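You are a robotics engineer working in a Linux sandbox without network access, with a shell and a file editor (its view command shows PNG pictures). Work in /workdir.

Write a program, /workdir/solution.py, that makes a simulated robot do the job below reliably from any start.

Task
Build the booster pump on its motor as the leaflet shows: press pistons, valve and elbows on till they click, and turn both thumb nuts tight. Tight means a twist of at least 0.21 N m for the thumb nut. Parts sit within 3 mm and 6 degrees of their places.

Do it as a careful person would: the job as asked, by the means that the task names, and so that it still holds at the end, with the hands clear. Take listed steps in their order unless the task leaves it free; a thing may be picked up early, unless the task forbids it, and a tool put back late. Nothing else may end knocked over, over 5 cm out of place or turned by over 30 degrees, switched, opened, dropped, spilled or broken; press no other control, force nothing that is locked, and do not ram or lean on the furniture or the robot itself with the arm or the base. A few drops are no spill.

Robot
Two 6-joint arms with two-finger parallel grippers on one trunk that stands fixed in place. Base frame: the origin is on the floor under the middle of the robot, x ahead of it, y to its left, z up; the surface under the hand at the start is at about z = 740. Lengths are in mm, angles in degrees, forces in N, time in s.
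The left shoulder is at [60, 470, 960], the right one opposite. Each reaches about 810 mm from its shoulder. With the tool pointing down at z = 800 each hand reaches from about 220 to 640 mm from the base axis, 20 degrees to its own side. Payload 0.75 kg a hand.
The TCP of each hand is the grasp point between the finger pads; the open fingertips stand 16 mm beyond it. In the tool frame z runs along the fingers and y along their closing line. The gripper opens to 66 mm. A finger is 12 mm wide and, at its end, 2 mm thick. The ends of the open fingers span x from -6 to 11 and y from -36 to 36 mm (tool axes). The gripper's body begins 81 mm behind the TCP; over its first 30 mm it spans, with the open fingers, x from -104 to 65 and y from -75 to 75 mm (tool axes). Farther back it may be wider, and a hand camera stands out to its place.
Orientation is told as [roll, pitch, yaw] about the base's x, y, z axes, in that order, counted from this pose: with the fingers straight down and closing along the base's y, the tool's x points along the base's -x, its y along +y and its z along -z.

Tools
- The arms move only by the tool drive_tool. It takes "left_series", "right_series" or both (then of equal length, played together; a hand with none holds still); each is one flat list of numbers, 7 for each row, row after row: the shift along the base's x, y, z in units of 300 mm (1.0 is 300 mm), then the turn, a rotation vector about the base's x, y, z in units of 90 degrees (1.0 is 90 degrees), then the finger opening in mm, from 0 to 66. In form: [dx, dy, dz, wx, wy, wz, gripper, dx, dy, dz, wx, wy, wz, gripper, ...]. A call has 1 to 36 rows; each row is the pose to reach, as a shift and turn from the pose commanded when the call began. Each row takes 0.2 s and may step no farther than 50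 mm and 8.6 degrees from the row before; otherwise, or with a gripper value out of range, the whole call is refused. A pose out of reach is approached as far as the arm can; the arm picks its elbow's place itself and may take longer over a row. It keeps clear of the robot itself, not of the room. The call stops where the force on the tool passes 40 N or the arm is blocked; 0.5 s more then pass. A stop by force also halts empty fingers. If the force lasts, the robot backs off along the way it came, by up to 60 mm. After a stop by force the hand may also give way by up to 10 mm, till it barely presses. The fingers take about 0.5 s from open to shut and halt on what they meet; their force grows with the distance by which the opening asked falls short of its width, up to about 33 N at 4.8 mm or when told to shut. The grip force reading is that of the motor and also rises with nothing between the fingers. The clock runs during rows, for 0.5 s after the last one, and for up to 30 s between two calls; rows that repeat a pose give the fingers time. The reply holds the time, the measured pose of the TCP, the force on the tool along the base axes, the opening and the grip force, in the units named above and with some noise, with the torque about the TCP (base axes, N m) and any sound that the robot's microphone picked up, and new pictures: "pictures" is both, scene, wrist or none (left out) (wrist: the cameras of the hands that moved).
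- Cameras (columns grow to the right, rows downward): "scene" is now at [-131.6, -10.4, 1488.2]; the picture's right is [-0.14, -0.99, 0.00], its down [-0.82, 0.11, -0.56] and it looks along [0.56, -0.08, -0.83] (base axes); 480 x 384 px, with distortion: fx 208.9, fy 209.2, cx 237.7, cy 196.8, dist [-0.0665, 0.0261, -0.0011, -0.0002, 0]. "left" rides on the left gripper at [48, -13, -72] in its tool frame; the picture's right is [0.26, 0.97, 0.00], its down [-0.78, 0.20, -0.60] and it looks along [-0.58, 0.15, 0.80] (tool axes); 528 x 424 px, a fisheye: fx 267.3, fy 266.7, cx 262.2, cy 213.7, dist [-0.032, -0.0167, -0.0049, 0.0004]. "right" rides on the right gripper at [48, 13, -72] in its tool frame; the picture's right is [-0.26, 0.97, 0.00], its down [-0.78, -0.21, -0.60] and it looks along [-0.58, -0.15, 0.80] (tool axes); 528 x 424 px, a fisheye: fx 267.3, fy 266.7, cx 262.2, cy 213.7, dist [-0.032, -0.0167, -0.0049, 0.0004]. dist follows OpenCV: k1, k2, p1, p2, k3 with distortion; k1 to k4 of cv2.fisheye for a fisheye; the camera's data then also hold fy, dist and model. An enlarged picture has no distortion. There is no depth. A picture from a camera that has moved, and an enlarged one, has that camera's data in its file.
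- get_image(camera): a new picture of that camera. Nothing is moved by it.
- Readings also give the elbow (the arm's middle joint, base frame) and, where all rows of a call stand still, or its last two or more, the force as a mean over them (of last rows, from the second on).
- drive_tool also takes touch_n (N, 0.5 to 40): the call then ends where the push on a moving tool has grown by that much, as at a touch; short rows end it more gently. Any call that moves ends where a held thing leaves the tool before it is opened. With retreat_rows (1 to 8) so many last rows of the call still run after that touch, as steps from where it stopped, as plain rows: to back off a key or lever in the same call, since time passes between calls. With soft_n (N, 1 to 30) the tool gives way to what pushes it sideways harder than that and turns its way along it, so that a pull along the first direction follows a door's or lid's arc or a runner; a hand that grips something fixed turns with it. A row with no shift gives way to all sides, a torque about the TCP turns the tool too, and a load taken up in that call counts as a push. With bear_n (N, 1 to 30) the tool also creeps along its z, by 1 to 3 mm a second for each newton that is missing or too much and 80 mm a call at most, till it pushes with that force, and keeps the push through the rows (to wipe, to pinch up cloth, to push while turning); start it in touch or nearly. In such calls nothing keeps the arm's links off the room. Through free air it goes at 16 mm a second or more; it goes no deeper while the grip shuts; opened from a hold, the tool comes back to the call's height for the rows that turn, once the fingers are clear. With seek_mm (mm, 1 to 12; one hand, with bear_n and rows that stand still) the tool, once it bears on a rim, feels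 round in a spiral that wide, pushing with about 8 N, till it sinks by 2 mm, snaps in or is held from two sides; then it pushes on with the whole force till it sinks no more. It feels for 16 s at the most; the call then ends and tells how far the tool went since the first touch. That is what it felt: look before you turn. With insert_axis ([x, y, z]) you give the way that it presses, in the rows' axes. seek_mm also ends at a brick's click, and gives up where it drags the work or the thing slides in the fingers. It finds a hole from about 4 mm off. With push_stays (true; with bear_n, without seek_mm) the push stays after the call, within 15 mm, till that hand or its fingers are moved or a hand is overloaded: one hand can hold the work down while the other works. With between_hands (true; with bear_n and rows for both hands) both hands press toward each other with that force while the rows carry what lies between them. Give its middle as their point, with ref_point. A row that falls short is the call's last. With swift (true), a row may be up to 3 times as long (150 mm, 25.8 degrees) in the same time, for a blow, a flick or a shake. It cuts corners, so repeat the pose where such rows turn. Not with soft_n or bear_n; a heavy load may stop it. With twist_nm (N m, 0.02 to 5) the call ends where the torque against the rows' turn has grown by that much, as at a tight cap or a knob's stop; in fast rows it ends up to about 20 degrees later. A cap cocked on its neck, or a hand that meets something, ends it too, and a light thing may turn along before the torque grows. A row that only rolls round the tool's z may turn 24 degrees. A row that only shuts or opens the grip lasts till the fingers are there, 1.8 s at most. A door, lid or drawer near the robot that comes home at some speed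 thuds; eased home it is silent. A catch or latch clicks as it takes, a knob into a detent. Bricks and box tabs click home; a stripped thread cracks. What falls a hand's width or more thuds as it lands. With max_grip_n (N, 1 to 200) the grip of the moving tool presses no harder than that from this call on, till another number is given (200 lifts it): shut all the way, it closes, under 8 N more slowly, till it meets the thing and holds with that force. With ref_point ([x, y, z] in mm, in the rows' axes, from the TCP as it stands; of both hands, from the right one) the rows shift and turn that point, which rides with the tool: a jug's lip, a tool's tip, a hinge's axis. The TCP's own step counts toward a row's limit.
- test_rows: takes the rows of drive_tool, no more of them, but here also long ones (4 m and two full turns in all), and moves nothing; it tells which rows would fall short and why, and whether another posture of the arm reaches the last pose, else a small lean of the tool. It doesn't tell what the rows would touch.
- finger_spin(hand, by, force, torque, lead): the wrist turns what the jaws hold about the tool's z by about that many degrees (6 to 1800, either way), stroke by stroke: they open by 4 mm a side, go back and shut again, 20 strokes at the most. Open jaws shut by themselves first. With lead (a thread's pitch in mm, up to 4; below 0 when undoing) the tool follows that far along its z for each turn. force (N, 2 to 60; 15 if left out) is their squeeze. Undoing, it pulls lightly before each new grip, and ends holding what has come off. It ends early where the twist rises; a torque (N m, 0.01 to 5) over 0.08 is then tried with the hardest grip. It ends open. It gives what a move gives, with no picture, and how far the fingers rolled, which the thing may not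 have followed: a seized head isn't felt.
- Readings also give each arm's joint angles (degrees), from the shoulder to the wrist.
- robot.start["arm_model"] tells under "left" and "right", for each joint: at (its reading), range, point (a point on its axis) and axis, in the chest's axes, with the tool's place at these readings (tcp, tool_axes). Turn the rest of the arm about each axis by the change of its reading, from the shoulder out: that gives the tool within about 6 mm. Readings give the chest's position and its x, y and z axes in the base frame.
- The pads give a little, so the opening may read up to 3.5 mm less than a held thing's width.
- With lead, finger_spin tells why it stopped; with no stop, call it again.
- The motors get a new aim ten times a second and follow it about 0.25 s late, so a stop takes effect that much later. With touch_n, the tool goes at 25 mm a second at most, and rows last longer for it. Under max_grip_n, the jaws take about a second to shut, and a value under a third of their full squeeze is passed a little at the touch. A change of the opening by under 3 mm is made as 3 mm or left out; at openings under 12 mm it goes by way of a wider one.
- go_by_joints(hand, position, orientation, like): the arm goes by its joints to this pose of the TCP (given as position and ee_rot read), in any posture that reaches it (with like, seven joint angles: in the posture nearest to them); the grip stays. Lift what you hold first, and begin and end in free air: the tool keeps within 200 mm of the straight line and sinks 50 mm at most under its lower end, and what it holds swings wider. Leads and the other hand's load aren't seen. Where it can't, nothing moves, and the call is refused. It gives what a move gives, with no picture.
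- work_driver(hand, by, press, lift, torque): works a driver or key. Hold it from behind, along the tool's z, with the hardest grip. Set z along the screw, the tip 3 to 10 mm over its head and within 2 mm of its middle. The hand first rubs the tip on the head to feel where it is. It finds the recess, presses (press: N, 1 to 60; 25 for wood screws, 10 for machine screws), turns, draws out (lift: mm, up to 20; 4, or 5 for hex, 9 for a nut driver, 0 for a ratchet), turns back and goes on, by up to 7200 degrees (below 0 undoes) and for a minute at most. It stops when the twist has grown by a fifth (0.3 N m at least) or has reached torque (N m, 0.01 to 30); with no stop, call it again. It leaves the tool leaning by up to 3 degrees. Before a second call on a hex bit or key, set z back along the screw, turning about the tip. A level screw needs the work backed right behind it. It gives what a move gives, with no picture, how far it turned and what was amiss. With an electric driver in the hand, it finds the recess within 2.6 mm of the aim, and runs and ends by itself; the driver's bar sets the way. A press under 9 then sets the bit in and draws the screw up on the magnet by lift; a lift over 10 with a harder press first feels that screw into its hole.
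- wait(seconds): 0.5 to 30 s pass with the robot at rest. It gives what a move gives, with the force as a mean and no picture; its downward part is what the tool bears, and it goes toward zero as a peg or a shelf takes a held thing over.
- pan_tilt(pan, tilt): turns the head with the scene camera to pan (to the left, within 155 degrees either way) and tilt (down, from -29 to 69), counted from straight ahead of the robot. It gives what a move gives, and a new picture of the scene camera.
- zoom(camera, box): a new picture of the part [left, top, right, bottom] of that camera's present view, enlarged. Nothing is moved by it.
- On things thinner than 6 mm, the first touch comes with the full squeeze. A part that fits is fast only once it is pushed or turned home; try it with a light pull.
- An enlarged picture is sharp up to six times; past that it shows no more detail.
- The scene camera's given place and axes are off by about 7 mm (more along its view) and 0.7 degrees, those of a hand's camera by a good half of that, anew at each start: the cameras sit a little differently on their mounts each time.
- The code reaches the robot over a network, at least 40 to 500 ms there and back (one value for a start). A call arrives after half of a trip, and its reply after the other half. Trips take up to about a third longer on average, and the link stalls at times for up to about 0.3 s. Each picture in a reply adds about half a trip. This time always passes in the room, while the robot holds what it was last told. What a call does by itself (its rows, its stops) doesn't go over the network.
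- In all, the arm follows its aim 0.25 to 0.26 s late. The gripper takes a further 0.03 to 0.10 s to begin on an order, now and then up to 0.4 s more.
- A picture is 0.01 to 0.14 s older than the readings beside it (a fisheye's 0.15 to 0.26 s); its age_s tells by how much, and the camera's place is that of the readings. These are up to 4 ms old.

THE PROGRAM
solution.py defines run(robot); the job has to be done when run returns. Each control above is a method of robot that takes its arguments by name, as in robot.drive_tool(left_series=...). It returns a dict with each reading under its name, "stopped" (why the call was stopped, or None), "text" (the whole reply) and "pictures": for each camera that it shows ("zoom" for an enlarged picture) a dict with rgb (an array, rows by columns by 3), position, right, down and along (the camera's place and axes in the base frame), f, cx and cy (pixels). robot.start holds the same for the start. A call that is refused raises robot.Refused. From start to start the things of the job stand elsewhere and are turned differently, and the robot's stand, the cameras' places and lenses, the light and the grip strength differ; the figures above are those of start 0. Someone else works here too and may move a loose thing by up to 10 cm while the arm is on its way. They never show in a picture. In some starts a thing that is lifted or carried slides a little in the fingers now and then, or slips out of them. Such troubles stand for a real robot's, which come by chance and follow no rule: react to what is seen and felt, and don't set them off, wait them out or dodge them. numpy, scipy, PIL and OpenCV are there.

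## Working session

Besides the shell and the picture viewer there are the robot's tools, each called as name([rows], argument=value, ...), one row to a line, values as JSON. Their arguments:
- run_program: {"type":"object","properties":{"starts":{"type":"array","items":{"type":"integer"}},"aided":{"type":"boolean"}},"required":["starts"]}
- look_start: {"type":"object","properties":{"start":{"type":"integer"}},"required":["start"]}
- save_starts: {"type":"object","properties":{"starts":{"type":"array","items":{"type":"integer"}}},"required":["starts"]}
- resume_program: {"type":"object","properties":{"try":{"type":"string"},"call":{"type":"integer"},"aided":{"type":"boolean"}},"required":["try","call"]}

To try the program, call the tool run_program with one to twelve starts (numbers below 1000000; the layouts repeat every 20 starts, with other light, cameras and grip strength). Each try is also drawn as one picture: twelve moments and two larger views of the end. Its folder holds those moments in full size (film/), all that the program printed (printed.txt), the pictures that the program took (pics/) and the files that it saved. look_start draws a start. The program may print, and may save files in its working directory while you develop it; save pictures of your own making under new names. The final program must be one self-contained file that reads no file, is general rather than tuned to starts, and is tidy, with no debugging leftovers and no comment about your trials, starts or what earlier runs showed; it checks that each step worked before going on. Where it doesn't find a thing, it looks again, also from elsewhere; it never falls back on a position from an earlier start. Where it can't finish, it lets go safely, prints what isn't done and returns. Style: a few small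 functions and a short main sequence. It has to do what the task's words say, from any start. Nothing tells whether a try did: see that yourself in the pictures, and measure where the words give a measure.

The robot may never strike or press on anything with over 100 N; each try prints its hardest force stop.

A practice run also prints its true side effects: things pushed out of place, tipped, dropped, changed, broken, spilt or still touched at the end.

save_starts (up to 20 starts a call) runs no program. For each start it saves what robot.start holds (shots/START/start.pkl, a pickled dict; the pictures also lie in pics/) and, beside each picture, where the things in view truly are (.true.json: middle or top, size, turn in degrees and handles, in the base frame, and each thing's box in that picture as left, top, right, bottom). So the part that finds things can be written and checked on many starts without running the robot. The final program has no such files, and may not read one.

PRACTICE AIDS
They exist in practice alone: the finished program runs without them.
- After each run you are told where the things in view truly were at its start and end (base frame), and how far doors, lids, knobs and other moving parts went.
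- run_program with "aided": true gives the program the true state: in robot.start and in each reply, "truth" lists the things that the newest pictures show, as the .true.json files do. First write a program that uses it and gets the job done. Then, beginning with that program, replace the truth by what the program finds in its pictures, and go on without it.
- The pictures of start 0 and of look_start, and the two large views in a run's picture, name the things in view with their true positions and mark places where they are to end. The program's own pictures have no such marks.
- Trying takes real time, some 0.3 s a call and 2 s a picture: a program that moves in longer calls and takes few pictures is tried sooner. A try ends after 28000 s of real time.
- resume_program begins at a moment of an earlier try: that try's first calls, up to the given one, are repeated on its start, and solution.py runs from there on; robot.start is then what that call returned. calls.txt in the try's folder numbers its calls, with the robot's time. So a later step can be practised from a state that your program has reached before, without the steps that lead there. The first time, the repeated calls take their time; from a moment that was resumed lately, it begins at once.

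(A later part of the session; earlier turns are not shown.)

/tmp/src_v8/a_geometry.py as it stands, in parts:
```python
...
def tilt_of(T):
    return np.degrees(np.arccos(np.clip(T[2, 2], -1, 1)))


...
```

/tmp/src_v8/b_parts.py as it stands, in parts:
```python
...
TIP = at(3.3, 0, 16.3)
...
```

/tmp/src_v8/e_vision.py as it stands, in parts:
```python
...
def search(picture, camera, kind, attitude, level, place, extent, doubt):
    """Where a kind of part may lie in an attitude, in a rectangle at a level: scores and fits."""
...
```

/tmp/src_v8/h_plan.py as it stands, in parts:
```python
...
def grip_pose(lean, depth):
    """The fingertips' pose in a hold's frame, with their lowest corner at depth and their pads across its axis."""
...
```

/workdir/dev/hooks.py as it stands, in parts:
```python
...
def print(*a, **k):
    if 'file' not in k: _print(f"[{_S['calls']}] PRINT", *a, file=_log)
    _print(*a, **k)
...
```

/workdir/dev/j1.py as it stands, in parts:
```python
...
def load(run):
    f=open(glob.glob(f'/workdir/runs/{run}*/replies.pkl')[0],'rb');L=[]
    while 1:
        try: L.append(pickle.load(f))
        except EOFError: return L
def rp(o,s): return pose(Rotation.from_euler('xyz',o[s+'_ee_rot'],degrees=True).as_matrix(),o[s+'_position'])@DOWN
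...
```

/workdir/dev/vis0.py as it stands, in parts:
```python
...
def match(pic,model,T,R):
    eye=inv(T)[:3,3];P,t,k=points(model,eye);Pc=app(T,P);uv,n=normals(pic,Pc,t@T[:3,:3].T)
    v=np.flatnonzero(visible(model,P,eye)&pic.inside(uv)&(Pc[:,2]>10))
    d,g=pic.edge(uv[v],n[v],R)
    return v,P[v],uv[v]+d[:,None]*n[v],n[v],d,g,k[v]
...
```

```bash
cd /workdir; cat > /tmp/x.py <<'E'
import re,sys
for run in ('041_start86','041_start95'):
    print(run);s='';g=0
    for l in open(f'/workdir/runs/{run}/log.txt'):
        if '-- tighten' in l: g=1;print('--')
        if '==== step' in l: g=0
        if not g: continue
        m=re.match(r'\[(\d+)\] nut \(\S+ \S+ (\S+)\)',l)
        if m:
            if s and z<61: print(s)
            z=float(m[2]);s=f'{m[1]} z{z}'
        m=re.match(r'\[(\d+)\] [LR] t\d+ n(\d+) tips.* M (\S+) g (\S+)',l)
        if m and float(m[4])<31: s+=f' {m[3][1:] if m[3][0]=="0" else m[3]}'
        if re.search('DRAG|FIRM|RETI',l): s+=' '+' '.join(l.split()[1:3])
    print(s)
E
python3 /tmp/x.py
```

```text
041_start86
--
--
939 z60.8 .05 .07 .13
948 z60.3 -0.03 .05 .01 .07 .14 DRAG
960 z60.0 -0.01 .12 .08 .07 .09 .07 .02 .07 -0.05 .02 .05 .04 .1 .11 .08 .09 FIRM False
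982 z59.7 -0.08 .08 .02 .06 .06 .05 .07 -0.02 .06 .05 .06 .06 .02 .09 .11 .1 FIRM False
1007 z59.3 -0.03 .12 .07 .1 .03 .04 .04 .05 .03 .03 .04 .06 .02 .04 .07 .05 FIRM False
1030 z59.0 -0.04 .1 .05 .08 .07 .01 .04 .05 .02 .02 .03 .09 .05 .1 .08 .08 FIRM False
1052 z58.7 -0.09 .07 .08 .08 .08 .07 .05 .04 .04 .03 .04 .07 .11 .08 .07 .07 FIRM False
--
1075 z58.3 -0.09 .11 .08 .09 .1 .06 .07 .1 .11 .12 .21 .24 .25 .26 .29 .36 .35 .38 .44 FIRM True
1295 z60.9 -0.03 .0 .02
1306 z60.6 .0 .0 .08
1315 z60.4 -0.04 .04 .0 .09 .07
1326 z60.1 -0.08 .06 .04 .06 .12 DRAG
1337 z59.9 -0.01 .03 .06 .03 .07 .05 .01 .04 .03 .02 .04 .1 .05 .01 .04 .1 FIRM False
1359 z59.6 -0.04 .06 .09 .04 .02 .05 .05 .03 .01 -0.04 .03 .06 .04 .07 .06 .08 FIRM False
1381 z59.4 -0.02 .05 -0.02 .08 .05 .02 .05 .05 .02 .02 .05 .08 .09 .07 .07 .1 FIRM False
1403 z59.2 -0.06 .06 .05 .08 .06 .06 -0.03 .02 .02 .06 .08 .07 .11 .1 .13 .11 FIRM False
1424 z59.0 .15 -0.06 .03 .15 .21 .19 .26 .26 .24 .3 .39 FIRM True RETIGHTEN
1447 z58.1 .19 .47 FIRM True
1457 z58.1
041_start95
--
1111 z60.6 -0.01 .03 .03
1124 z60.3 -0.04 .06 .03 .1 .09
1140 z60.2 .07 .1 .14 DRAG
--
1155 z60.0 -0.11 .15 .18 .15 .21 .16 .15 .21 .18 .25 .23 .2 .23 .25 .2 .17 .2 .25 .24 .17 .23 .22 .27 .25 .31 .42 FIRM True
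--
--
--
--
1230 z64.7 -0.07 .01 .03
```

```bash
cd /workdir; cat > /tmp/x.py <<'E'
from j1 import *
import re
for run,rngs in (('041_start86',[(1056,1072),(1079,1096),(1428,1440),(1450,1455)]),('041_start95',[(1160,1188)])):
    L=load(run)
    for a,b in rngs:
        s1=s2=s3=''
        for i in range(a,b):
            o=L[i][2]
            if 'right_position' not in o or o['right_opening']>31: continue
            T=rp(o,'right');lean=180-tilt_of(T);c=(T@TIP@inv(grip_pose(lean,5.5)))[:3,3]
            F=np.array(o['right_ft_force']);M=np.array(o['right_torque'])+np.cross(T[:3,3]-c,F)/1000
            s1+=f"{o['right_torque'][2]*100:4.0f}";s2+=f'{M[2]*100:4.0f}';s3+=f'{norm(F[:2]):4.0f}'
        print(run,a);print(' raw',s1);print(' ax ',s2);print(' Fh ',s3)
E
dev/py /tmp/x.py
```

```text
041_start86 1056
 raw   -9   7   8   8   8   7   5   4   4   3   4   7  11   8   7   7
 ax    -9   8   8   8   8   7   6   5   4   2   4   7  11   8   8   8
 Fh     0   2   2   2   1   0   2   8   8   8   3   2   1   2   2   3
041_start86 1079
 raw    8   9  10   6   7  10  11  12  21  24  25  26  29  36  35  38  44
 ax     8   8  10   6   8  10  11  12  21  24  25  27  30  37  36  38  45
 Fh     2   3   2   1   3   3   0   3   1   1   1   2   2   2   3   1   3
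041_start86 1428
 raw   15  -6   3  15  21  19  26  26  24  30  39
 ax    17  -4   5  16  22  20  26  26  24  30  39
 Fh     8  11  11   9   9   8   6   7   8   6   7
041_start86 1450
 raw   19  47
 ax    22  50
 Fh     9  10
041_start95 1160
 raw  -11  15  18  15  21  16  15  21  18  25  23  20  23  25  20  17  20  25  24  17  23  22  27  25  31  42
 ax   -11  17  20  16  22  17  16  23  19  27  24  21  24  26  21  18  20  25  24  17  23  22  27  25  31  42
 Fh     0   5   7   4   5   3   5   6   6   6   5   5   5   8   7   9   2   3   2   1   4   2   1   2   1   2
```

```bash
cd /workdir && wc -l src/*.py && cat src/b_parts.py
```

```text
  204 src/a_geometry.py
  126 src/b_parts.py
   54 src/c_kinematics.py
  132 src/d_belief.py
  219 src/e_vision.py
  192 src/f_robot.py
  202 src/g_rig.py
  160 src/h_plan.py
  275 src/i_skills.py
  116 src/j_nuts.py
   62 src/z_main.py
 1742 total
# ---------------------------------------------------------------- the parts and the gripper

TABLE_Z, TRAY_DEPTH, STAND_HEIGHT = 740, 4, 12
FLANGE_Z = TABLE_Z + 111.4
STUDS, STUD_TIP = (-42, 42), 73.5
OVAL = rounded([(0, 0, 28)] + [(x, 0, 10) for x in STUDS])
FLUTED = compass(360 / 28) * np.tile([1, .945], 14)[:, None]
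PEGS = [(10.8 * x, 10.8 * y) for x in (-1, 1) for y in (-1, 1)]
SPIGOTS = (-17, 17)
WHITE, PALE, GREY, DARK, BLACK = (228, 232, 232), (165, 170, 172), (108, 110, 108), (64, 68, 72), (46, 48, 51)
ORANGE, YELLOW, BRASS, RED = (180, 97, 35), (175, 148, 34), (117, 92, 27), (145, 46, 42)
BLUE, NAVY = (62, 115, 200), (50, 85, 140)
ON_SIDE, ON_TOP = pitched(90), pitched(180)
SIDEWAYS = at(z=24.1) @ ON_SIDE


def plate(height, shown="tb"):
    return [Prism(OVAL, 0, height, shown)] + [ring(3.6, height, x) for x in STUDS]


Hold = collections.namedtuple("Hold", "cost frame width")


def across(width, headings=(0,), x=0, y=0):
    """Holds across something round at x, y. A hold's frame has its y along the fingers' closing line."""
    return [Hold(0, at(x, y, 0, heading), width) for heading in headings]


def waisted(width=56, walls=(0,)):
    """Holds across a plate's middle or the walls there."""
    return [Hold((heading / 25) ** 2, at(yaw=heading) @ at(0, wall), width) for heading in range(-21, 22, 7) for wall in walls]


class Kind:
    """What is known of a sort of part. Its origin is the middle of its underside.

    period: the turn after which it is the same again (0: round)
    paint: pairs of a colour and the points that have it
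    holds, grip_z: where it can be held, and how low
    stands: how far above the table it lies at first
    tipped: the turns in which it may come to lie after a fall
    clicks, soft: whether it snaps on, and whether it is of rubber
    """

    def __init__(self, name, solids, period, paint, holds=(), grip_z=0, stands=TRAY_DEPTH, tipped=(), clicks=False, soft=False):
        self.name, self.solids, self.period, self.paint, self.holds = name, solids, period, paint, holds
        self.grip_z, self.stands, self.clicks, self.soft = grip_z, stands, clicks, soft
        self.skin = np.vstack([s.skin for s in solids if s.planes is not None])
        self.radius = norm(self.skin[:, :2], axis=1).max()
        self.bottom, self.height = self.skin[:, 2].min(), self.skin[:, 2].max()
        self.middle, self.is_plate = np.array([0, 0, self.height / 2]), self.radius > max(STUDS)
        self.attitudes = [np.eye(4)] + [at(z=-moved(turn, self.skin)[:, 2].min()) @ turn for turn in tipped]

    def headings(self, attitude, step):
        """The turns about the vertical that tell an attitude's poses apart."""
        return np.arange(0, (self.period or 1) if abs(attitude[2, 2]) > .9 else 360, step)


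def spots(radius, z, x=0, y=0):
    return np.c_[compass(45) * radius + [x, y], np.full(8, z + .5)]


def lobes(z):
    return np.vstack([spots(4, z, 31), spots(4, z, -31)])


MOTOR = Kind("motor", [
    Prism(OVAL, -7.8, 0, "tb"), rod(35, -16.2, -8.5, "tb"), rod(33.4, -94.3, -16.2, "s", step=4),
    Prism(rounded([(78 * x, 58.7 * y, 1) for x in (-1, 1) for y in (-1, 1)]), -111, -101.4, "t", step=5),
    rod(3.9, 0, 10, "bs"), ring(2.9, 10.7),
    *(s for x in STUDS for s in (rod(2.75, 0, 57, "s", x, step=2), rod(3, 57, STUD_TIP - 1, "s", x),
                                 ring(2, STUD_TIP, x), ring(3.65, 0, x), rod(3.8, -101, -98, "t", x * 1.567)))],
    180, [(PALE, lobes(0)), (DARK, spots(50, -101))], stands=FLANGE_Z - TABLE_Z)
BEARING = Kind("cam bearing", [rod(12, 0, 11.3, "bs"), *(ring(r, 11.7) for r in (11.4, 10.16, 7.22, 4.27))],
               0, [(GREY, spots(5.7, 11.2)), (BLACK, spots(8.7, 11.2))], across(24), 3, tipped=[ON_SIDE])
WOBBLE = Kind("wobble plate", [rod(20.5, 0, 15.7), ring(12.1, 0),
                               *(ring(r, 15.9, x * 1.025, y * 1.025) for x, y in PEGS for r in (2, 4.1))],
              90, [(ORANGE, spots(9, 12))], across(41, range(0, 90, 15)), 4, tipped=[ON_SIDE, ON_TOP])
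HOUSING = Kind("drive housing", [*plate(19.6), ring(21.85, 19.6)], 180, [(WHITE, lobes(20))], waisted(), 6)
DIAPHRAGM = Kind("diaphragm", [*plate(3, "t"), *(rod(2.6, 3, 8.5, "tbs", x, y) for x, y in PEGS)],
                 180, [(DARK, np.vstack([lobes(3), spots(5, 3)]))], across(5.6, range(0, 360, 15), *PEGS[0]), 3.3,
                 stands=STAND_HEIGHT, soft=True)
PISTON = Kind("piston", [rod(7, 0, 9.2, "bs"), ring(6.4, 9.8), ring(2.7, 0)], 0, [(YELLOW, spots(3.5, 7))], across(14), 4,
              tipped=[ON_SIDE, ON_TOP], clicks=True)
VALVE_PLATE = Kind("valve plate", [*plate(15), rod(2.9, 15, 20, "bs"), *(ring(1.5, 15, x, y) for x, y in 17 * compass(30))],
                   180, [(WHITE, lobes(15)), (WHITE, spots(11, 15))], waisted(), 4)
VALVE = Kind("outlet valve", [rod(11, 0, 1.2, "t"), rod(6.45, 1.2, 10.7, "ts"), ring(5.55, 11.5), ring(3, 0)],
             0, [(RED, spots(3.5, 8))], across(12.9), 3.5, tipped=[pitched(115)], clicks=True, soft=True)
GASKET = Kind("head gasket", [*plate(2, "t"), ring(21.8, 2)], 180, [(BLUE, lobes(2))], waisted(6.2, (-24.9, 24.9)), -2.5,
              stands=STAND_HEIGHT, soft=True)
HEAD = Kind("pump head", [*plate(17.8), *(s for y in SPIGOTS for s in (
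    rod(10.6, 17.8, 23.3, "t", 0, y), rod(4.75, 23.3, 35.5, "bs", 0, y), ring(2.6, 37, 0, y)))],
    180, [(BLACK, lobes(18)), (GREY, np.vstack([spots(7.5, 23, 0, y) for y in SPIGOTS]))], waisted(), 5)
NUT = Kind("thumb nut", [Prism(14.5 * FLUTED, 4.45, 13.4, "bs", step=1.1), rod(8.5, 0, 4.45, ""), ring(3.15, 0),
                         Prism(13.93 * FLUTED, 14, 14, "t", step=1.1), ring(3.15, 14)],
           360 / 14, [(BRASS, spots(9, 11))], across(28.4), 4, tipped=[ON_SIDE, ON_TOP])
ELBOW = Kind("elbow", [rod(8.3, .4, 3.5, "b"), rod(9.97, 3.5, 32.1), ring(7.85, 34.2), rod(9.5, 8, 24.6, "ts", place=SIDEWAYS),
                       rod(7.4, 24.6, 28.1, "t", place=SIDEWAYS), ring(4.8, 28.1, place=SIDEWAYS)],
             360, [(PALE, np.vstack([spots(4, 30), spots(3, 30, 17)])), (NAVY, moved(SIDEWAYS, spots(7.8, 26.3)[4:6]))],
             across(20, (0, 180)) + [hold._replace(cost=2) for hold in across(38.1, (-90, 90), 9)], 20,
             tipped=[ON_SIDE @ at(yaw=-90), ON_SIDE @ at(yaw=90), ON_TOP], clicks=True)

TIP = at(3.3, 0, 16.3)
FINGER = [(-4.9, 0, 0), (4.85, 0, 0), (4.8, 1.8, 0), (-4.9, 1.75, 0),
          (-18.85, 3.8, -36), (11.85, 3.8, -36), (11.85, 17.9, -36), (-18.85, 17.8, -36)]
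FINGER_BASE = [(x, y, z) for x in (-33, 22) for y, z in ((6, -72), (29, -72), (7, -96), (28, -96))]
PALM = [box((-35, 28), (-76, 76), (-130, -85)), box((-120, -35), (-24, 24), (-160, -98)),
        box((28, 62), (-26, 26), (-110, -84)), box((-42, 30), (-32, 32), (-230, -130))]


def ajar(width):
    """The opening at which the fingers are just clear of something."""
    return max(width + 3.5, 13)


@functools.lru_cache(256)
def gripper(opening):
    """The gripper's solids; its origin is the middle between the fingertips."""
    lines = [(0, 1), (1, 2), (2, 3), (0, 4), (1, 5), (2, 6), (3, 7)]
    solids = []
    for side in (-1, 1):
        tip, base = ((np.array(c) + [0, opening / 2, 0]) * [1, side, 1] for c in (FINGER, FINGER_BASE))
        solids += [Hull(tip, lines), Hull(np.vstack([tip[4:], base]))]
    return solids + PALM
```

```bash
cd /workdir && cat src/h_plan.py
```

```text
# ---------------------------------------------------------------- planning

LEANS, RIGHTING_LEANS = np.arange(0, 47, 5.), np.arange(-60, 151, 5.)
HANDOVER_COST = 6
DECK_EDGE = np.linspace((197, -600, 820), (197, 600, 820), 150)


def joints_at(arm, T):
    return arm.linkage.inverse(T @ inv(TIP)) - arm.joints.offsets


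def strain(arm, T):
    """How awkward a pose of the fingertips is for fine work; infinite where the arm is all but stretched."""
    joints = joints_at(arm, T)
    _, _, elbow, roll, bend, spin = joints
    if not within_limits(joints) or elbow < 33:
        return np.inf
    return (roll / 70) ** 2 + (spin / 130) ** 2 + (max(52 - elbow, 0) / 10) ** 2 + (max(30 - bend, 0) / 10) ** 2


def floor(rig, place):
    """The least height at which to travel over a place."""
    tops = [part.T[2, 3] + part.kind.height for part in rig.mounted()]
    return np.interp(norm(place[:2] - rig.motor.T[:2, 3]), (135, 230), (max([FLANGE_Z + STUD_TIP, *tops]) + 20, TABLE_Z + 62))


def clearance(T, opening, points):
    """How near the gripper comes to some points or its body to the table, with its fingertips at T."""
    solids, near = gripper(opening), moved(inv(T), points)
    body = min(moved(T, solid.skin)[:, 2].min() for solid in PALM) - TABLE_Z - TRAY_DEPTH - 8
    near = near[norm(near - [0, 0, -70], axis=1) < 165]
    return min([body] + [solid.distance(near).min() for solid in solids if len(near)])


def obstacles(rig, part):
    return np.vstack([DECK_EDGE] + [moved(other.T, other.kind.skin) for other in rig.parts if other is not part])


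def raised(T, rise):
    """A pose of the fingertips drawn back upward, square to their closing line."""
    return at(*rise * ([0, 0, 1] - T[2, 1] * T[:3, 1])) @ T


def cost(arm, T, rise, opening, points):
    """How badly the fingertips come down to T, with care over the last rise mm."""
    if abs(T[2, 1]) > .55 or T[2, 2] > -.2:
        return np.inf
    poses = T, raised(T, rise)
    total = max(strain(arm, each) for each in poses)
    if total == np.inf or joints_at(arm, at(z=max(floor(arm.rig, T[:3, 3]) - T[2, 3], rise) + 10) @ T)[2] < 22:
        return np.inf
    room = min(clearance(each, opening, points) for each in poses)
    misses = sum(norm((T - miss)[:3, 3]) < 8 and abs(T[:3, 1] @ miss[:3, 1]) > .9 for miss in arm.rig.missed)
    return np.inf if room < .3 else total + 6 / room + (6 * T[2, 1]) ** 2 + 5 * misses


def grip_pose(lean, depth):
    """The fingertips' pose in a hold's frame, with their lowest corner at depth and their pads across its axis."""
    if lean > 65:
        return at(z=depth) @ leaning(0, lean) @ at(z=3)
    rim = np.vstack([np.linspace(FINGER[i], FINGER[j], 100) for i, j in ((4, 0), (0, 1), (1, 5))])
    rim = moved(leaning(0, lean), rim)
    ahead = rim[rim[:, 2] <= rim[:, 2].min() + 3.5, 0]
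    return at(-(ahead.min() + ahead.max()) / 2, 0, depth - rim[:, 2].min()) @ leaning(0, lean)


def best_turn(arm, kind, T, grip, rise, opening, points):
    """The cost and the pose of the easiest of a part's like poses."""
    return least((cost(arm, T @ at(yaw=yaw) @ grip, rise, opening, points), T @ at(yaw=yaw))
                 for yaw in np.arange(0, 359, kind.period or 15))


def lies_flat(part):
    """Whether a part is too thin to be held unless the fingertips touch what it lies on."""
    return part.kind.grip_z < 0 and part.strayed


def free_places(rig, part, attitudes, count):
    """Some poses on the bare mat in which a part has room, well within reach of both arms."""
    taken, kind = KDTree(np.vstack([rig.clutter, obstacles(rig, part)[:, :2]])), part.kind
    spots, places = grid(rig.motor.T[:2, 3], 225, 15), []
    far = np.max([norm(spots - arm.linkage.shoulder[:2], axis=1) for arm in rig.arms], 0)
    for turn in (at(yaw=yaw) @ attitude for attitude in attitudes for yaw in kind.headings(attitude, 30)):
        room = taken.query(spots[:, None] + moved(turn, kind.skin[::1 + len(kind.skin) // 60])[:, :2])[0].min(1)
        merit = np.where((room > 9) & (spots[:, 0] > DECK_EDGE[0, 0] + 120), 4 * np.minimum(room, 25) - far, -np.inf)
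        for _ in range(count):
            if merit.max() > -np.inf:
                places.append(at(*spots[merit.argmax()], TABLE_Z) @ turn)
                merit[norm(spots - spots[merit.argmax()], axis=1) < 50] = -np.inf
    return places


Grip = collections.namedtuple("Grip", "cost arm T width")


def plan_route(rig, part, goal, entry):
    """The grip to pick a part with and, where one grip will not do, a place to put it down on the way."""
    kind, points, upright = part.kind, obstacles(rig, part), is_upright(part.T)
    grips = [Grip(hold.cost + min(abs(lean) / 30, 2) ** 2, arm, hold.frame @ grip_pose(lean, 0 if lies_flat(part) else kind.grip_z),
                  hold.width) for lean in (LEANS if upright else RIGHTING_LEANS) for hold in kind.holds for arm in rig.arms]

    def costs(T, rise, wider):
        return np.array([best_turn(grip.arm, kind, T, grip.T, rise, ajar(grip.width) + wider, points)[0] for grip in grips])

    own, picking = np.array([grip.cost for grip in grips]), costs(part.T, 40, 5)
    onward = direct = own + costs(goal, entry + 10, 0)
    attitudes = [attitude for attitude in kind.attitudes if tilt_of(attitude) < (1 if upright else 150)]
    places = free_places(rig, part, attitudes, 2) if min(picking + direct) > HANDOVER_COST + 8 else []
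    resting = np.array([costs(place, 30, 3) for place in places] + [np.full(len(grips), np.inf)])
    for _ in range(4):
        by_way = own + resting + HANDOVER_COST + (resting + onward).min(1, keepdims=True)
        onward = np.minimum(direct, by_way.min(0))
    best = np.argmin(picking + onward)
    if picking[best] + onward[best] == np.inf:
        raise Trouble(f"there is no way to grip the {kind.name}")
    grip = grips[best]
    turned = best_turn(grip.arm, kind, part.T, grip.T, 40, ajar(grip.width) + 5, points)[1]
    return grip._replace(T=inv(part.T) @ turned @ grip.T), None if onward[best] == direct[best] else places[by_way[:, best].argmin()]


def travel(rig, arm, frame, T, opening=66):
    """Brings a frame that rides on the hand to T, over the parts and round or over the motor; opening is for an empty hand."""
    for _ in range(2):
        short = floor(rig, frame.T[:3, 3]) - frame.T[2, 3]
        if short > 7:
            arm.go(frame, at(z=short) @ frame.T)
    if not arm.held:
        arm.opening = opening
    over = at(z=max(floor(rig, T[:3, 3]) - T[2, 3], 0)) @ T
    arm.move(arm.swing_to(frame, over, functools.partial(floor, rig)))
    if over[2, 3] > T[2, 3]:
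        arm.go(frame, T)


def viewpoint(arm, target, turn, leans, distances):
    """A pose of the fingertips from which the hand's camera looks past them at a point."""
    mount = arm.camera.seen_from(arm.fingers)[0]
    poses = [at(*target) @ leaning(arm.linkage.heading(target) + turn, lean) @ at(*-moved(mount, [0, -.28 * far, .96 * far]))
             for far, lean in itertools.product(distances, leans)]
    return least((max(strain(arm, T), 5) + max(floor(arm.rig, T[:3, 3]) - 15 - T[2, 3], 0), T) for T in poses)[1]


def stand_at(rig, arm, T):
    if norm((T - arm.fingers.T)[:3, 3]) > 35:
        travel(rig, arm, arm.fingers, T)


def park(rig, arm):
    stand_at(rig, arm, at(380, arm.linkage.shoulder[1], 990) @ leaning(0, 10))


def view_from(rig, arm, *sight):
    """Brings one hand to a viewpoint, with the other out of its way."""
    park(rig, rig.other(arm))
    travel(rig, arm, arm.fingers, viewpoint(arm, *sight))


def watch(rig, arm, turn=0):
    """Puts a hand where its camera sees the top of the pump from the side."""
    stand_at(rig, arm, viewpoint(arm, moved(rig.motor.T, [0, 0, 45]), turn, (38, 45, 52), (320, 360, 400, 450)))
```

```bash
cd /workdir && cat src/i_skills.py
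```

```text
# ---------------------------------------------------------------- picking and putting down

def lowest_corner(T):
    """How high the lower corner of the fingertips is with them at T."""
    return moved(T, FINGER[:2])[:, 2].min()


def pick(rig, part, grip):
    kind, arm, fingers, camera, T = part.kind, grip.arm, grip.arm.fingers, grip.arm.camera, grip.T
    depth = moved(part.T, kind.skin)[:, 2].max() - lowest_corner(part.T @ T)
    travel(rig, arm, fingers, raised(part.T @ T, 50 + depth / 2), min(ajar(grip.width) + 5, 66))
    if not rig.look(camera, part, spread((1, 1, 0), (0, 0, 4)), spread((4, 4, 1), (0, 0, 6))):
        rig.lose(part, "is not where it was")
    if kind.period < 90:
        T = at(yaw=yaw_of(inv(part.T) @ fingers.T @ inv(T))) @ T
    arm.go(fingers, raised(part.T @ T, depth + 12))
    tips = moved(fingers.T, corners_of((0, 0, -6), (6, arm.opening / 2 + 3, 6)))
    picture = camera.picture(np.vstack([rig.around(camera, part), tips]))
    if not rig.locate(picture, camera, part):
        rig.lose(part, "is not where it was")
    rig.locate(picture, camera, fingers)
    arm.settle(fingers, raised(part.T @ T, depth + 6), 2, 3)
    rig.missed.append(part.T @ T)
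    close_on(arm, part, part.T @ T, grip.width)
    rig.missed.pop()
    part.ride_on(fingers)
    part.loosen(spread(.8, 1.5))
    arm.held, arm.width, part.strayed = part, grip.width, True
    arm.go(part, at(z=45) @ part.T)


def close_on(arm, part, T, width):
    """Goes down to a grip and shuts the fingers; for a flat part they first touch down beside it."""
    fingers, flat = arm.fingers, lies_flat(part)
    arm.go(fingers, raised(T, 1 + 4 * flat))
    arm.settle(fingers, raised(T, 3 * flat), 1)
    rest = arm.rest()
    if flat:
        slide(arm, fingers, T, -1.5, rest)
        arm.bear(rest, 6)
    arm.grip(0)
    if flat:
        arm.relax(rest)
    if not max(.3 * width if part.kind.soft else width - 4.5, 2.5) < fingers.opening < width + 2.5:
        raise Trouble(f"the {part.kind.name} is not between the fingers")


def slide(arm, frame, goal, end, rest):
    """Lowers a frame that rides on the hand to the height end over its goal, or till it meets something."""
    height = (frame.T - goal)[2, 3]
    while (frame.T - goal)[2, 3] > end + .5 and height > end - 6 and arm.load(rest) < 6:
        height -= np.clip(((frame.T - goal)[2, 3] - end) / 2, 3, 10)
        if not arm.follow(arm.line_to(frame, at(z=height) @ goal), free=False):
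            return


def lowest(part, attitude=np.eye(4)):
    """How far above its support a held part has to be let go for the fingertips to stay clear."""
    return max(0, 1 - lowest_corner(attitude @ inv(part.local)))


def let_go(arm, opening):
    arm.grip(opening)
    arm.held = None
    arm.go(arm.fingers, at(z=30) @ arm.fingers.T)


def check_hold(rig, arm, part):
    """Sees how a part sits in the fingers, where it may have slid; tells whether that is known."""
    if arm.fingers.opening < 2.5:
        arm.lose_hold()
    return arm.squashes(part) or rig.look(arm.camera, part, spread(1, 2), spread(4, 9))


def put_down(rig, arm, part, places):
    """Sets a held part on the mat at the easiest of some places, upright if it can."""
    check_hold(rig, arm, part)
    points, kind = obstacles(rig, part), part.kind
    turns = [best_turn(arm, kind, place, inv(part.local), 30, ajar(arm.width), points) for place in places]
    total, T = least(((total + tilt_of(T), T) for total, T in turns), (np.inf, None))
    if total == np.inf:
        raise Trouble(f"there is no place to put the {kind.name} down")
    travel(rig, arm, part, at(z=30) @ T)
    arm.settle(part, at(z=18) @ T, 2)
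    rest, end = arm.rest(), lowest(part, at(z=-TABLE_Z) @ T)
    slide(arm, part, T, end - 1, rest)
    arm.relax(rest)
    if (part.T - T)[2, 3] > end + 10:
        raise Trouble(f"the {kind.name} does not reach the mat")
    part.put(None, at(*(part.T - T)[:2, 3]) @ T, spread((2, 2, .7), (.2, .2, 3)))
    let_go(arm, min(ajar(arm.width) + 5, 66))


def fetch(rig, part, goal, entry):
    """Gets a part into a hand that can bring it to its goal, if need be by way of the mat; gives that arm."""
    for arm in rig.arms:
        if arm.held is part:
            return arm
    for _ in range(5):
        grip, place = plan_route(rig, part, goal, entry)
        arm, away = grip.arm, (part.T - rig.motor.T)[:2, 3]
        crossing = place is not None or norm(away) < 200 or (arm is rig.left) == (away[1] < 0)
        (park if crossing else watch)(rig, rig.other(arm))
        pick(rig, part, grip)
        if place is None:
            return arm
        put_down(rig, arm, part, [place])
    raise Trouble(f"no hand can bring the {part.kind.name} to the pump")


# ---------------------------------------------------------------- fitting parts

def measure(rig, arm, part, support, goal):
    """Looks with both hands at a part and at its place; gives the cameras that saw the part, with their pictures."""
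    points = np.vstack([moved(part.T, part.kind.skin), moved(goal, part.kind.skin)])
    points = corners_of((points.min(0) + points.max(0)) / 2, np.ptp(points, axis=0) / 2)
    pictures = [(each.camera, each.camera.picture(points, 15)) for each in (arm, rig.other(arm))]
    things = [part] * (not arm.squashes(part)) + [support] + [rig.motor] * (support is not rig.motor)
    return [(camera, picture) for camera, picture in pictures if [rig.locate(picture, camera, thing) for thing in things][0]]


def check_motor(rig, arm):
    """Looks where the motor is, if need be from more than one side."""
    for turn, shifts in ((0, (.15, 5, 15)), (-25, (15,)), (25, (15,))):
        watch(rig, arm, turn)
        if rig.look(arm.camera, rig.motor, *(spread((shift, shift, 0), (0, 0, .5 * shift)) for shift in shifts)):
            return
    raise Trouble("the motor is not where it was")


def enter(arm, part, goal, entry, depth):
    """Lowers a held part lightly, centred over its goal, to a depth under entry; gives the last readings in free air."""
    blocked, before, rest = 0, 0, arm.rest()
    for _ in range(16):
        *aside, height = (part.T - goal)[:3, 3]
        if entry + 1.5 < height < before - 1:
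            rest = arm.rest()
        blocked, before = blocked + (arm.load(rest) > 4.5), height
        if height < entry - depth or blocked > 2:
            break
        sink = max(height - entry - 2, 2.5 if norm(aside) < .7 or height < entry else .3)
        arm.nudge(part, at(z=height - min(sink, .7 * (6 - arm.load(rest)))) @ goal, .5)
    return rest


def is_guided(rig, arm, part, support, goal, entry):
    """Whether a held part has got onto what guides it. A plate may have met one stud and tipped in the fingers."""
    if (part.T - goal)[2, 3] > entry - 2.5:
        return False
    if part.kind.is_plate:
        part.loosen(spread(.5, 3))
        measure(rig, arm, part, support, part.T)
    return moved(inv(goal) @ part.T, [[x * part.kind.is_plate, 0, 0] for x in STUDS])[:, 2].max() < entry - 2


def bring_over(rig, arm, part, support, seat, entry):
    """Carries a held part over its seat; gives that of the seat's like poses which suits the arm best."""
    check_hold(rig, arm, part)
    total, T = best_turn(arm, part.kind, support.T @ seat, inv(part.local), entry + 10, ajar(arm.width), obstacles(rig, part))
    if total == np.inf:
        raise Trouble(f"the {part.kind.name} sits too far askew in the fingers")
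    turned = inv(support.T) @ T
    travel(rig, arm, part, at(z=max(entry + 26, floor(rig, T[:3, 3]) - T[2, 3])) @ T)
    check_motor(rig, rig.other(arm))
    arm.go(part, at(z=entry + 26) @ support.T @ turned)
    return turned


def line_up(rig, arm, part, support, seat, entry):
    """Brings a held part close over the studs or the peg that will guide it, looking on the way."""
    part.loosen(spread(.8, 1.8))
    for height in (15, 7):
        over = at(z=entry + height) @ support.T @ seat
        arm.go(part, over)
        arm.settle(part, over, 2.5)
        if not (measure(rig, arm, part, support, at(z=-height - part.kind.height) @ over) or check_hold(rig, arm, part)):
            raise Trouble(f"the {part.kind.name} is not to be seen in the fingers")


def press(arm, rest, most, done):
    """Presses straight down, harder and harder, till done."""
    for load in (*range(6, most, 4), most, most):
        if done():
            break
        arm.bear(rest, load)


def put_on(rig, arm, part, support, seat, entry):
    """Seats a held part and lets it go; tells whether it was felt to go home.

    A rubber plate catches on the studs where a hand holds it against them, so it is left to slide down by itself.
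    """
    kind, turned = part.kind, bring_over(rig, arm, part, support, seat, entry)

    def gap():
        return (part.T - support.T @ turned)[2, 3] - lowest(part)

    for aside in [(0, 0)] * 2 + list(1.2 * compass(90)):
        line_up(rig, arm, part, support, turned, entry)
        rest = enter(arm, part, at(*aside) @ support.T @ turned, entry, 5.5 if kind.is_plate else 2.5)
        guided = is_guided(rig, arm, part, support, support.T @ turned, entry)
        if guided and not (kind.is_plate and kind.soft):
            slide(arm, part, support.T @ turned, lowest(part), rest)
            press(arm, rest, 14 if kind.is_plate else 30, lambda: rig.clicked if kind.clicks else gap() < 1)
        arm.relax(rest)
        if guided and (kind.is_plate or gap() < 6):
            felt = rig.clicked if kind.clicks else gap() < 2
            part.put(support, seat, spread(1, 1))
            let_go(arm, ajar(arm.width))
            return felt
    raise Trouble(f"the {kind.name} does not go on")


def height_over_seat(rig, arm, part, support, seat, about):
    """Looks how far a part on the pump lies above its seat, given a guess; None if it is not seen there."""
    tilt = 1 + about // 4
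    part.put(support, seat @ at(z=about), spread((.8, .8, max(2.5, .6 * about)), (tilt, tilt, 3 if part.kind.period > 90 else 8)))
    seen = measure(rig, arm, part, support, part.T)
    if part.kind.is_plate:
        seen = [camera for camera, picture in seen
                if picture.painted(part.kind.paint, part.seen_from(camera)[0], rig.hiders(camera, part)) > .25]
    height = (part.local - seat)[2, 3]
    return height if seen and height > -3 else None


def push_home(rig, part):
    """Presses on a part that sits too high with the shut fingertips; gives the arm that did it."""
    top, points = moved(part.T, [0, 25 * part.kind.is_plate, part.kind.height]), obstacles(rig, part)
    poses = [(arm, lean, at(*top, arm.linkage.heading(top) + turn) @ grip_pose(lean, 0))
             for arm, lean, turn in itertools.product(rig.arms, LEANS, range(-60, 61, 20))]
    _, arm, T = least((cost(arm, T, 20, 0, points) + (lean / 15) ** 2, arm, T) for arm, lean, T in poses)
    watch(rig, rig.other(arm))
    travel(rig, arm, arm.fingers, at(z=25) @ T, 0)
    arm.settle(arm.fingers, at(z=14) @ T, 2)
    arm.settle(arm.fingers, at(z=6) @ T, .8)
    rest = arm.rest()
    slide(arm, arm.fingers, T, -2, rest)
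    press(arm, rest, 34, lambda: rig.clicked)
    arm.relax(rest)
    arm.go(arm.fingers, at(z=30) @ arm.fingers.T)
    arm.grip(66)
    return arm


def check_seat(rig, arm, part, support, seat, entry, felt):
    """Makes sure that a part is on its seat, and presses it home if it is not."""
    for pushes in range(4):
        for about in (1, 1) if felt else (1, 1, entry / 2):
            height = height_over_seat(rig, arm, part, support, seat, about)
            if height is not None:
                break
            watch(rig, arm)
        if height is None and not felt:
            rig.lose(part, "is not on the pump")
        if height is None or (rig.clicked or pushes and height < 1 if part.kind.clicks else height < 1.8):
            part.expect(support, seat @ at(yaw=yaw_of(inv(seat) @ part.local)), spread((.6, .6, .15), (.1, .1, 99)))
            return
        arm = push_home(rig, part)
    raise Trouble(f"the {part.kind.name} does not go home")


def mount(rig, part, support, seat, entry):
    """Fits a part, going on from wherever it is. One that got lost over its seat is first looked for there."""
    if part.parent is support or part in rig.lost and norm((part.T - support.T @ seat)[:2, 3]) < 25:
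        check_motor(rig, rig.left)
        watch(rig, rig.right)
        if part in rig.lost and any(height_over_seat(rig, rig.right, part, support, seat, about) is not None for about in (1, entry / 2)):
            rig.regain(part)
        if part in rig.parts:
            return check_seat(rig, rig.right, part, support, seat, entry, False)
        part.ride_on(None)
    if part in rig.lost:
        recover(rig, part)
    arm, rig.clicked = fetch(rig, part, support.T @ seat, entry), False
    check_seat(rig, arm, part, support, seat, entry, put_on(rig, arm, part, support, seat, entry))
```

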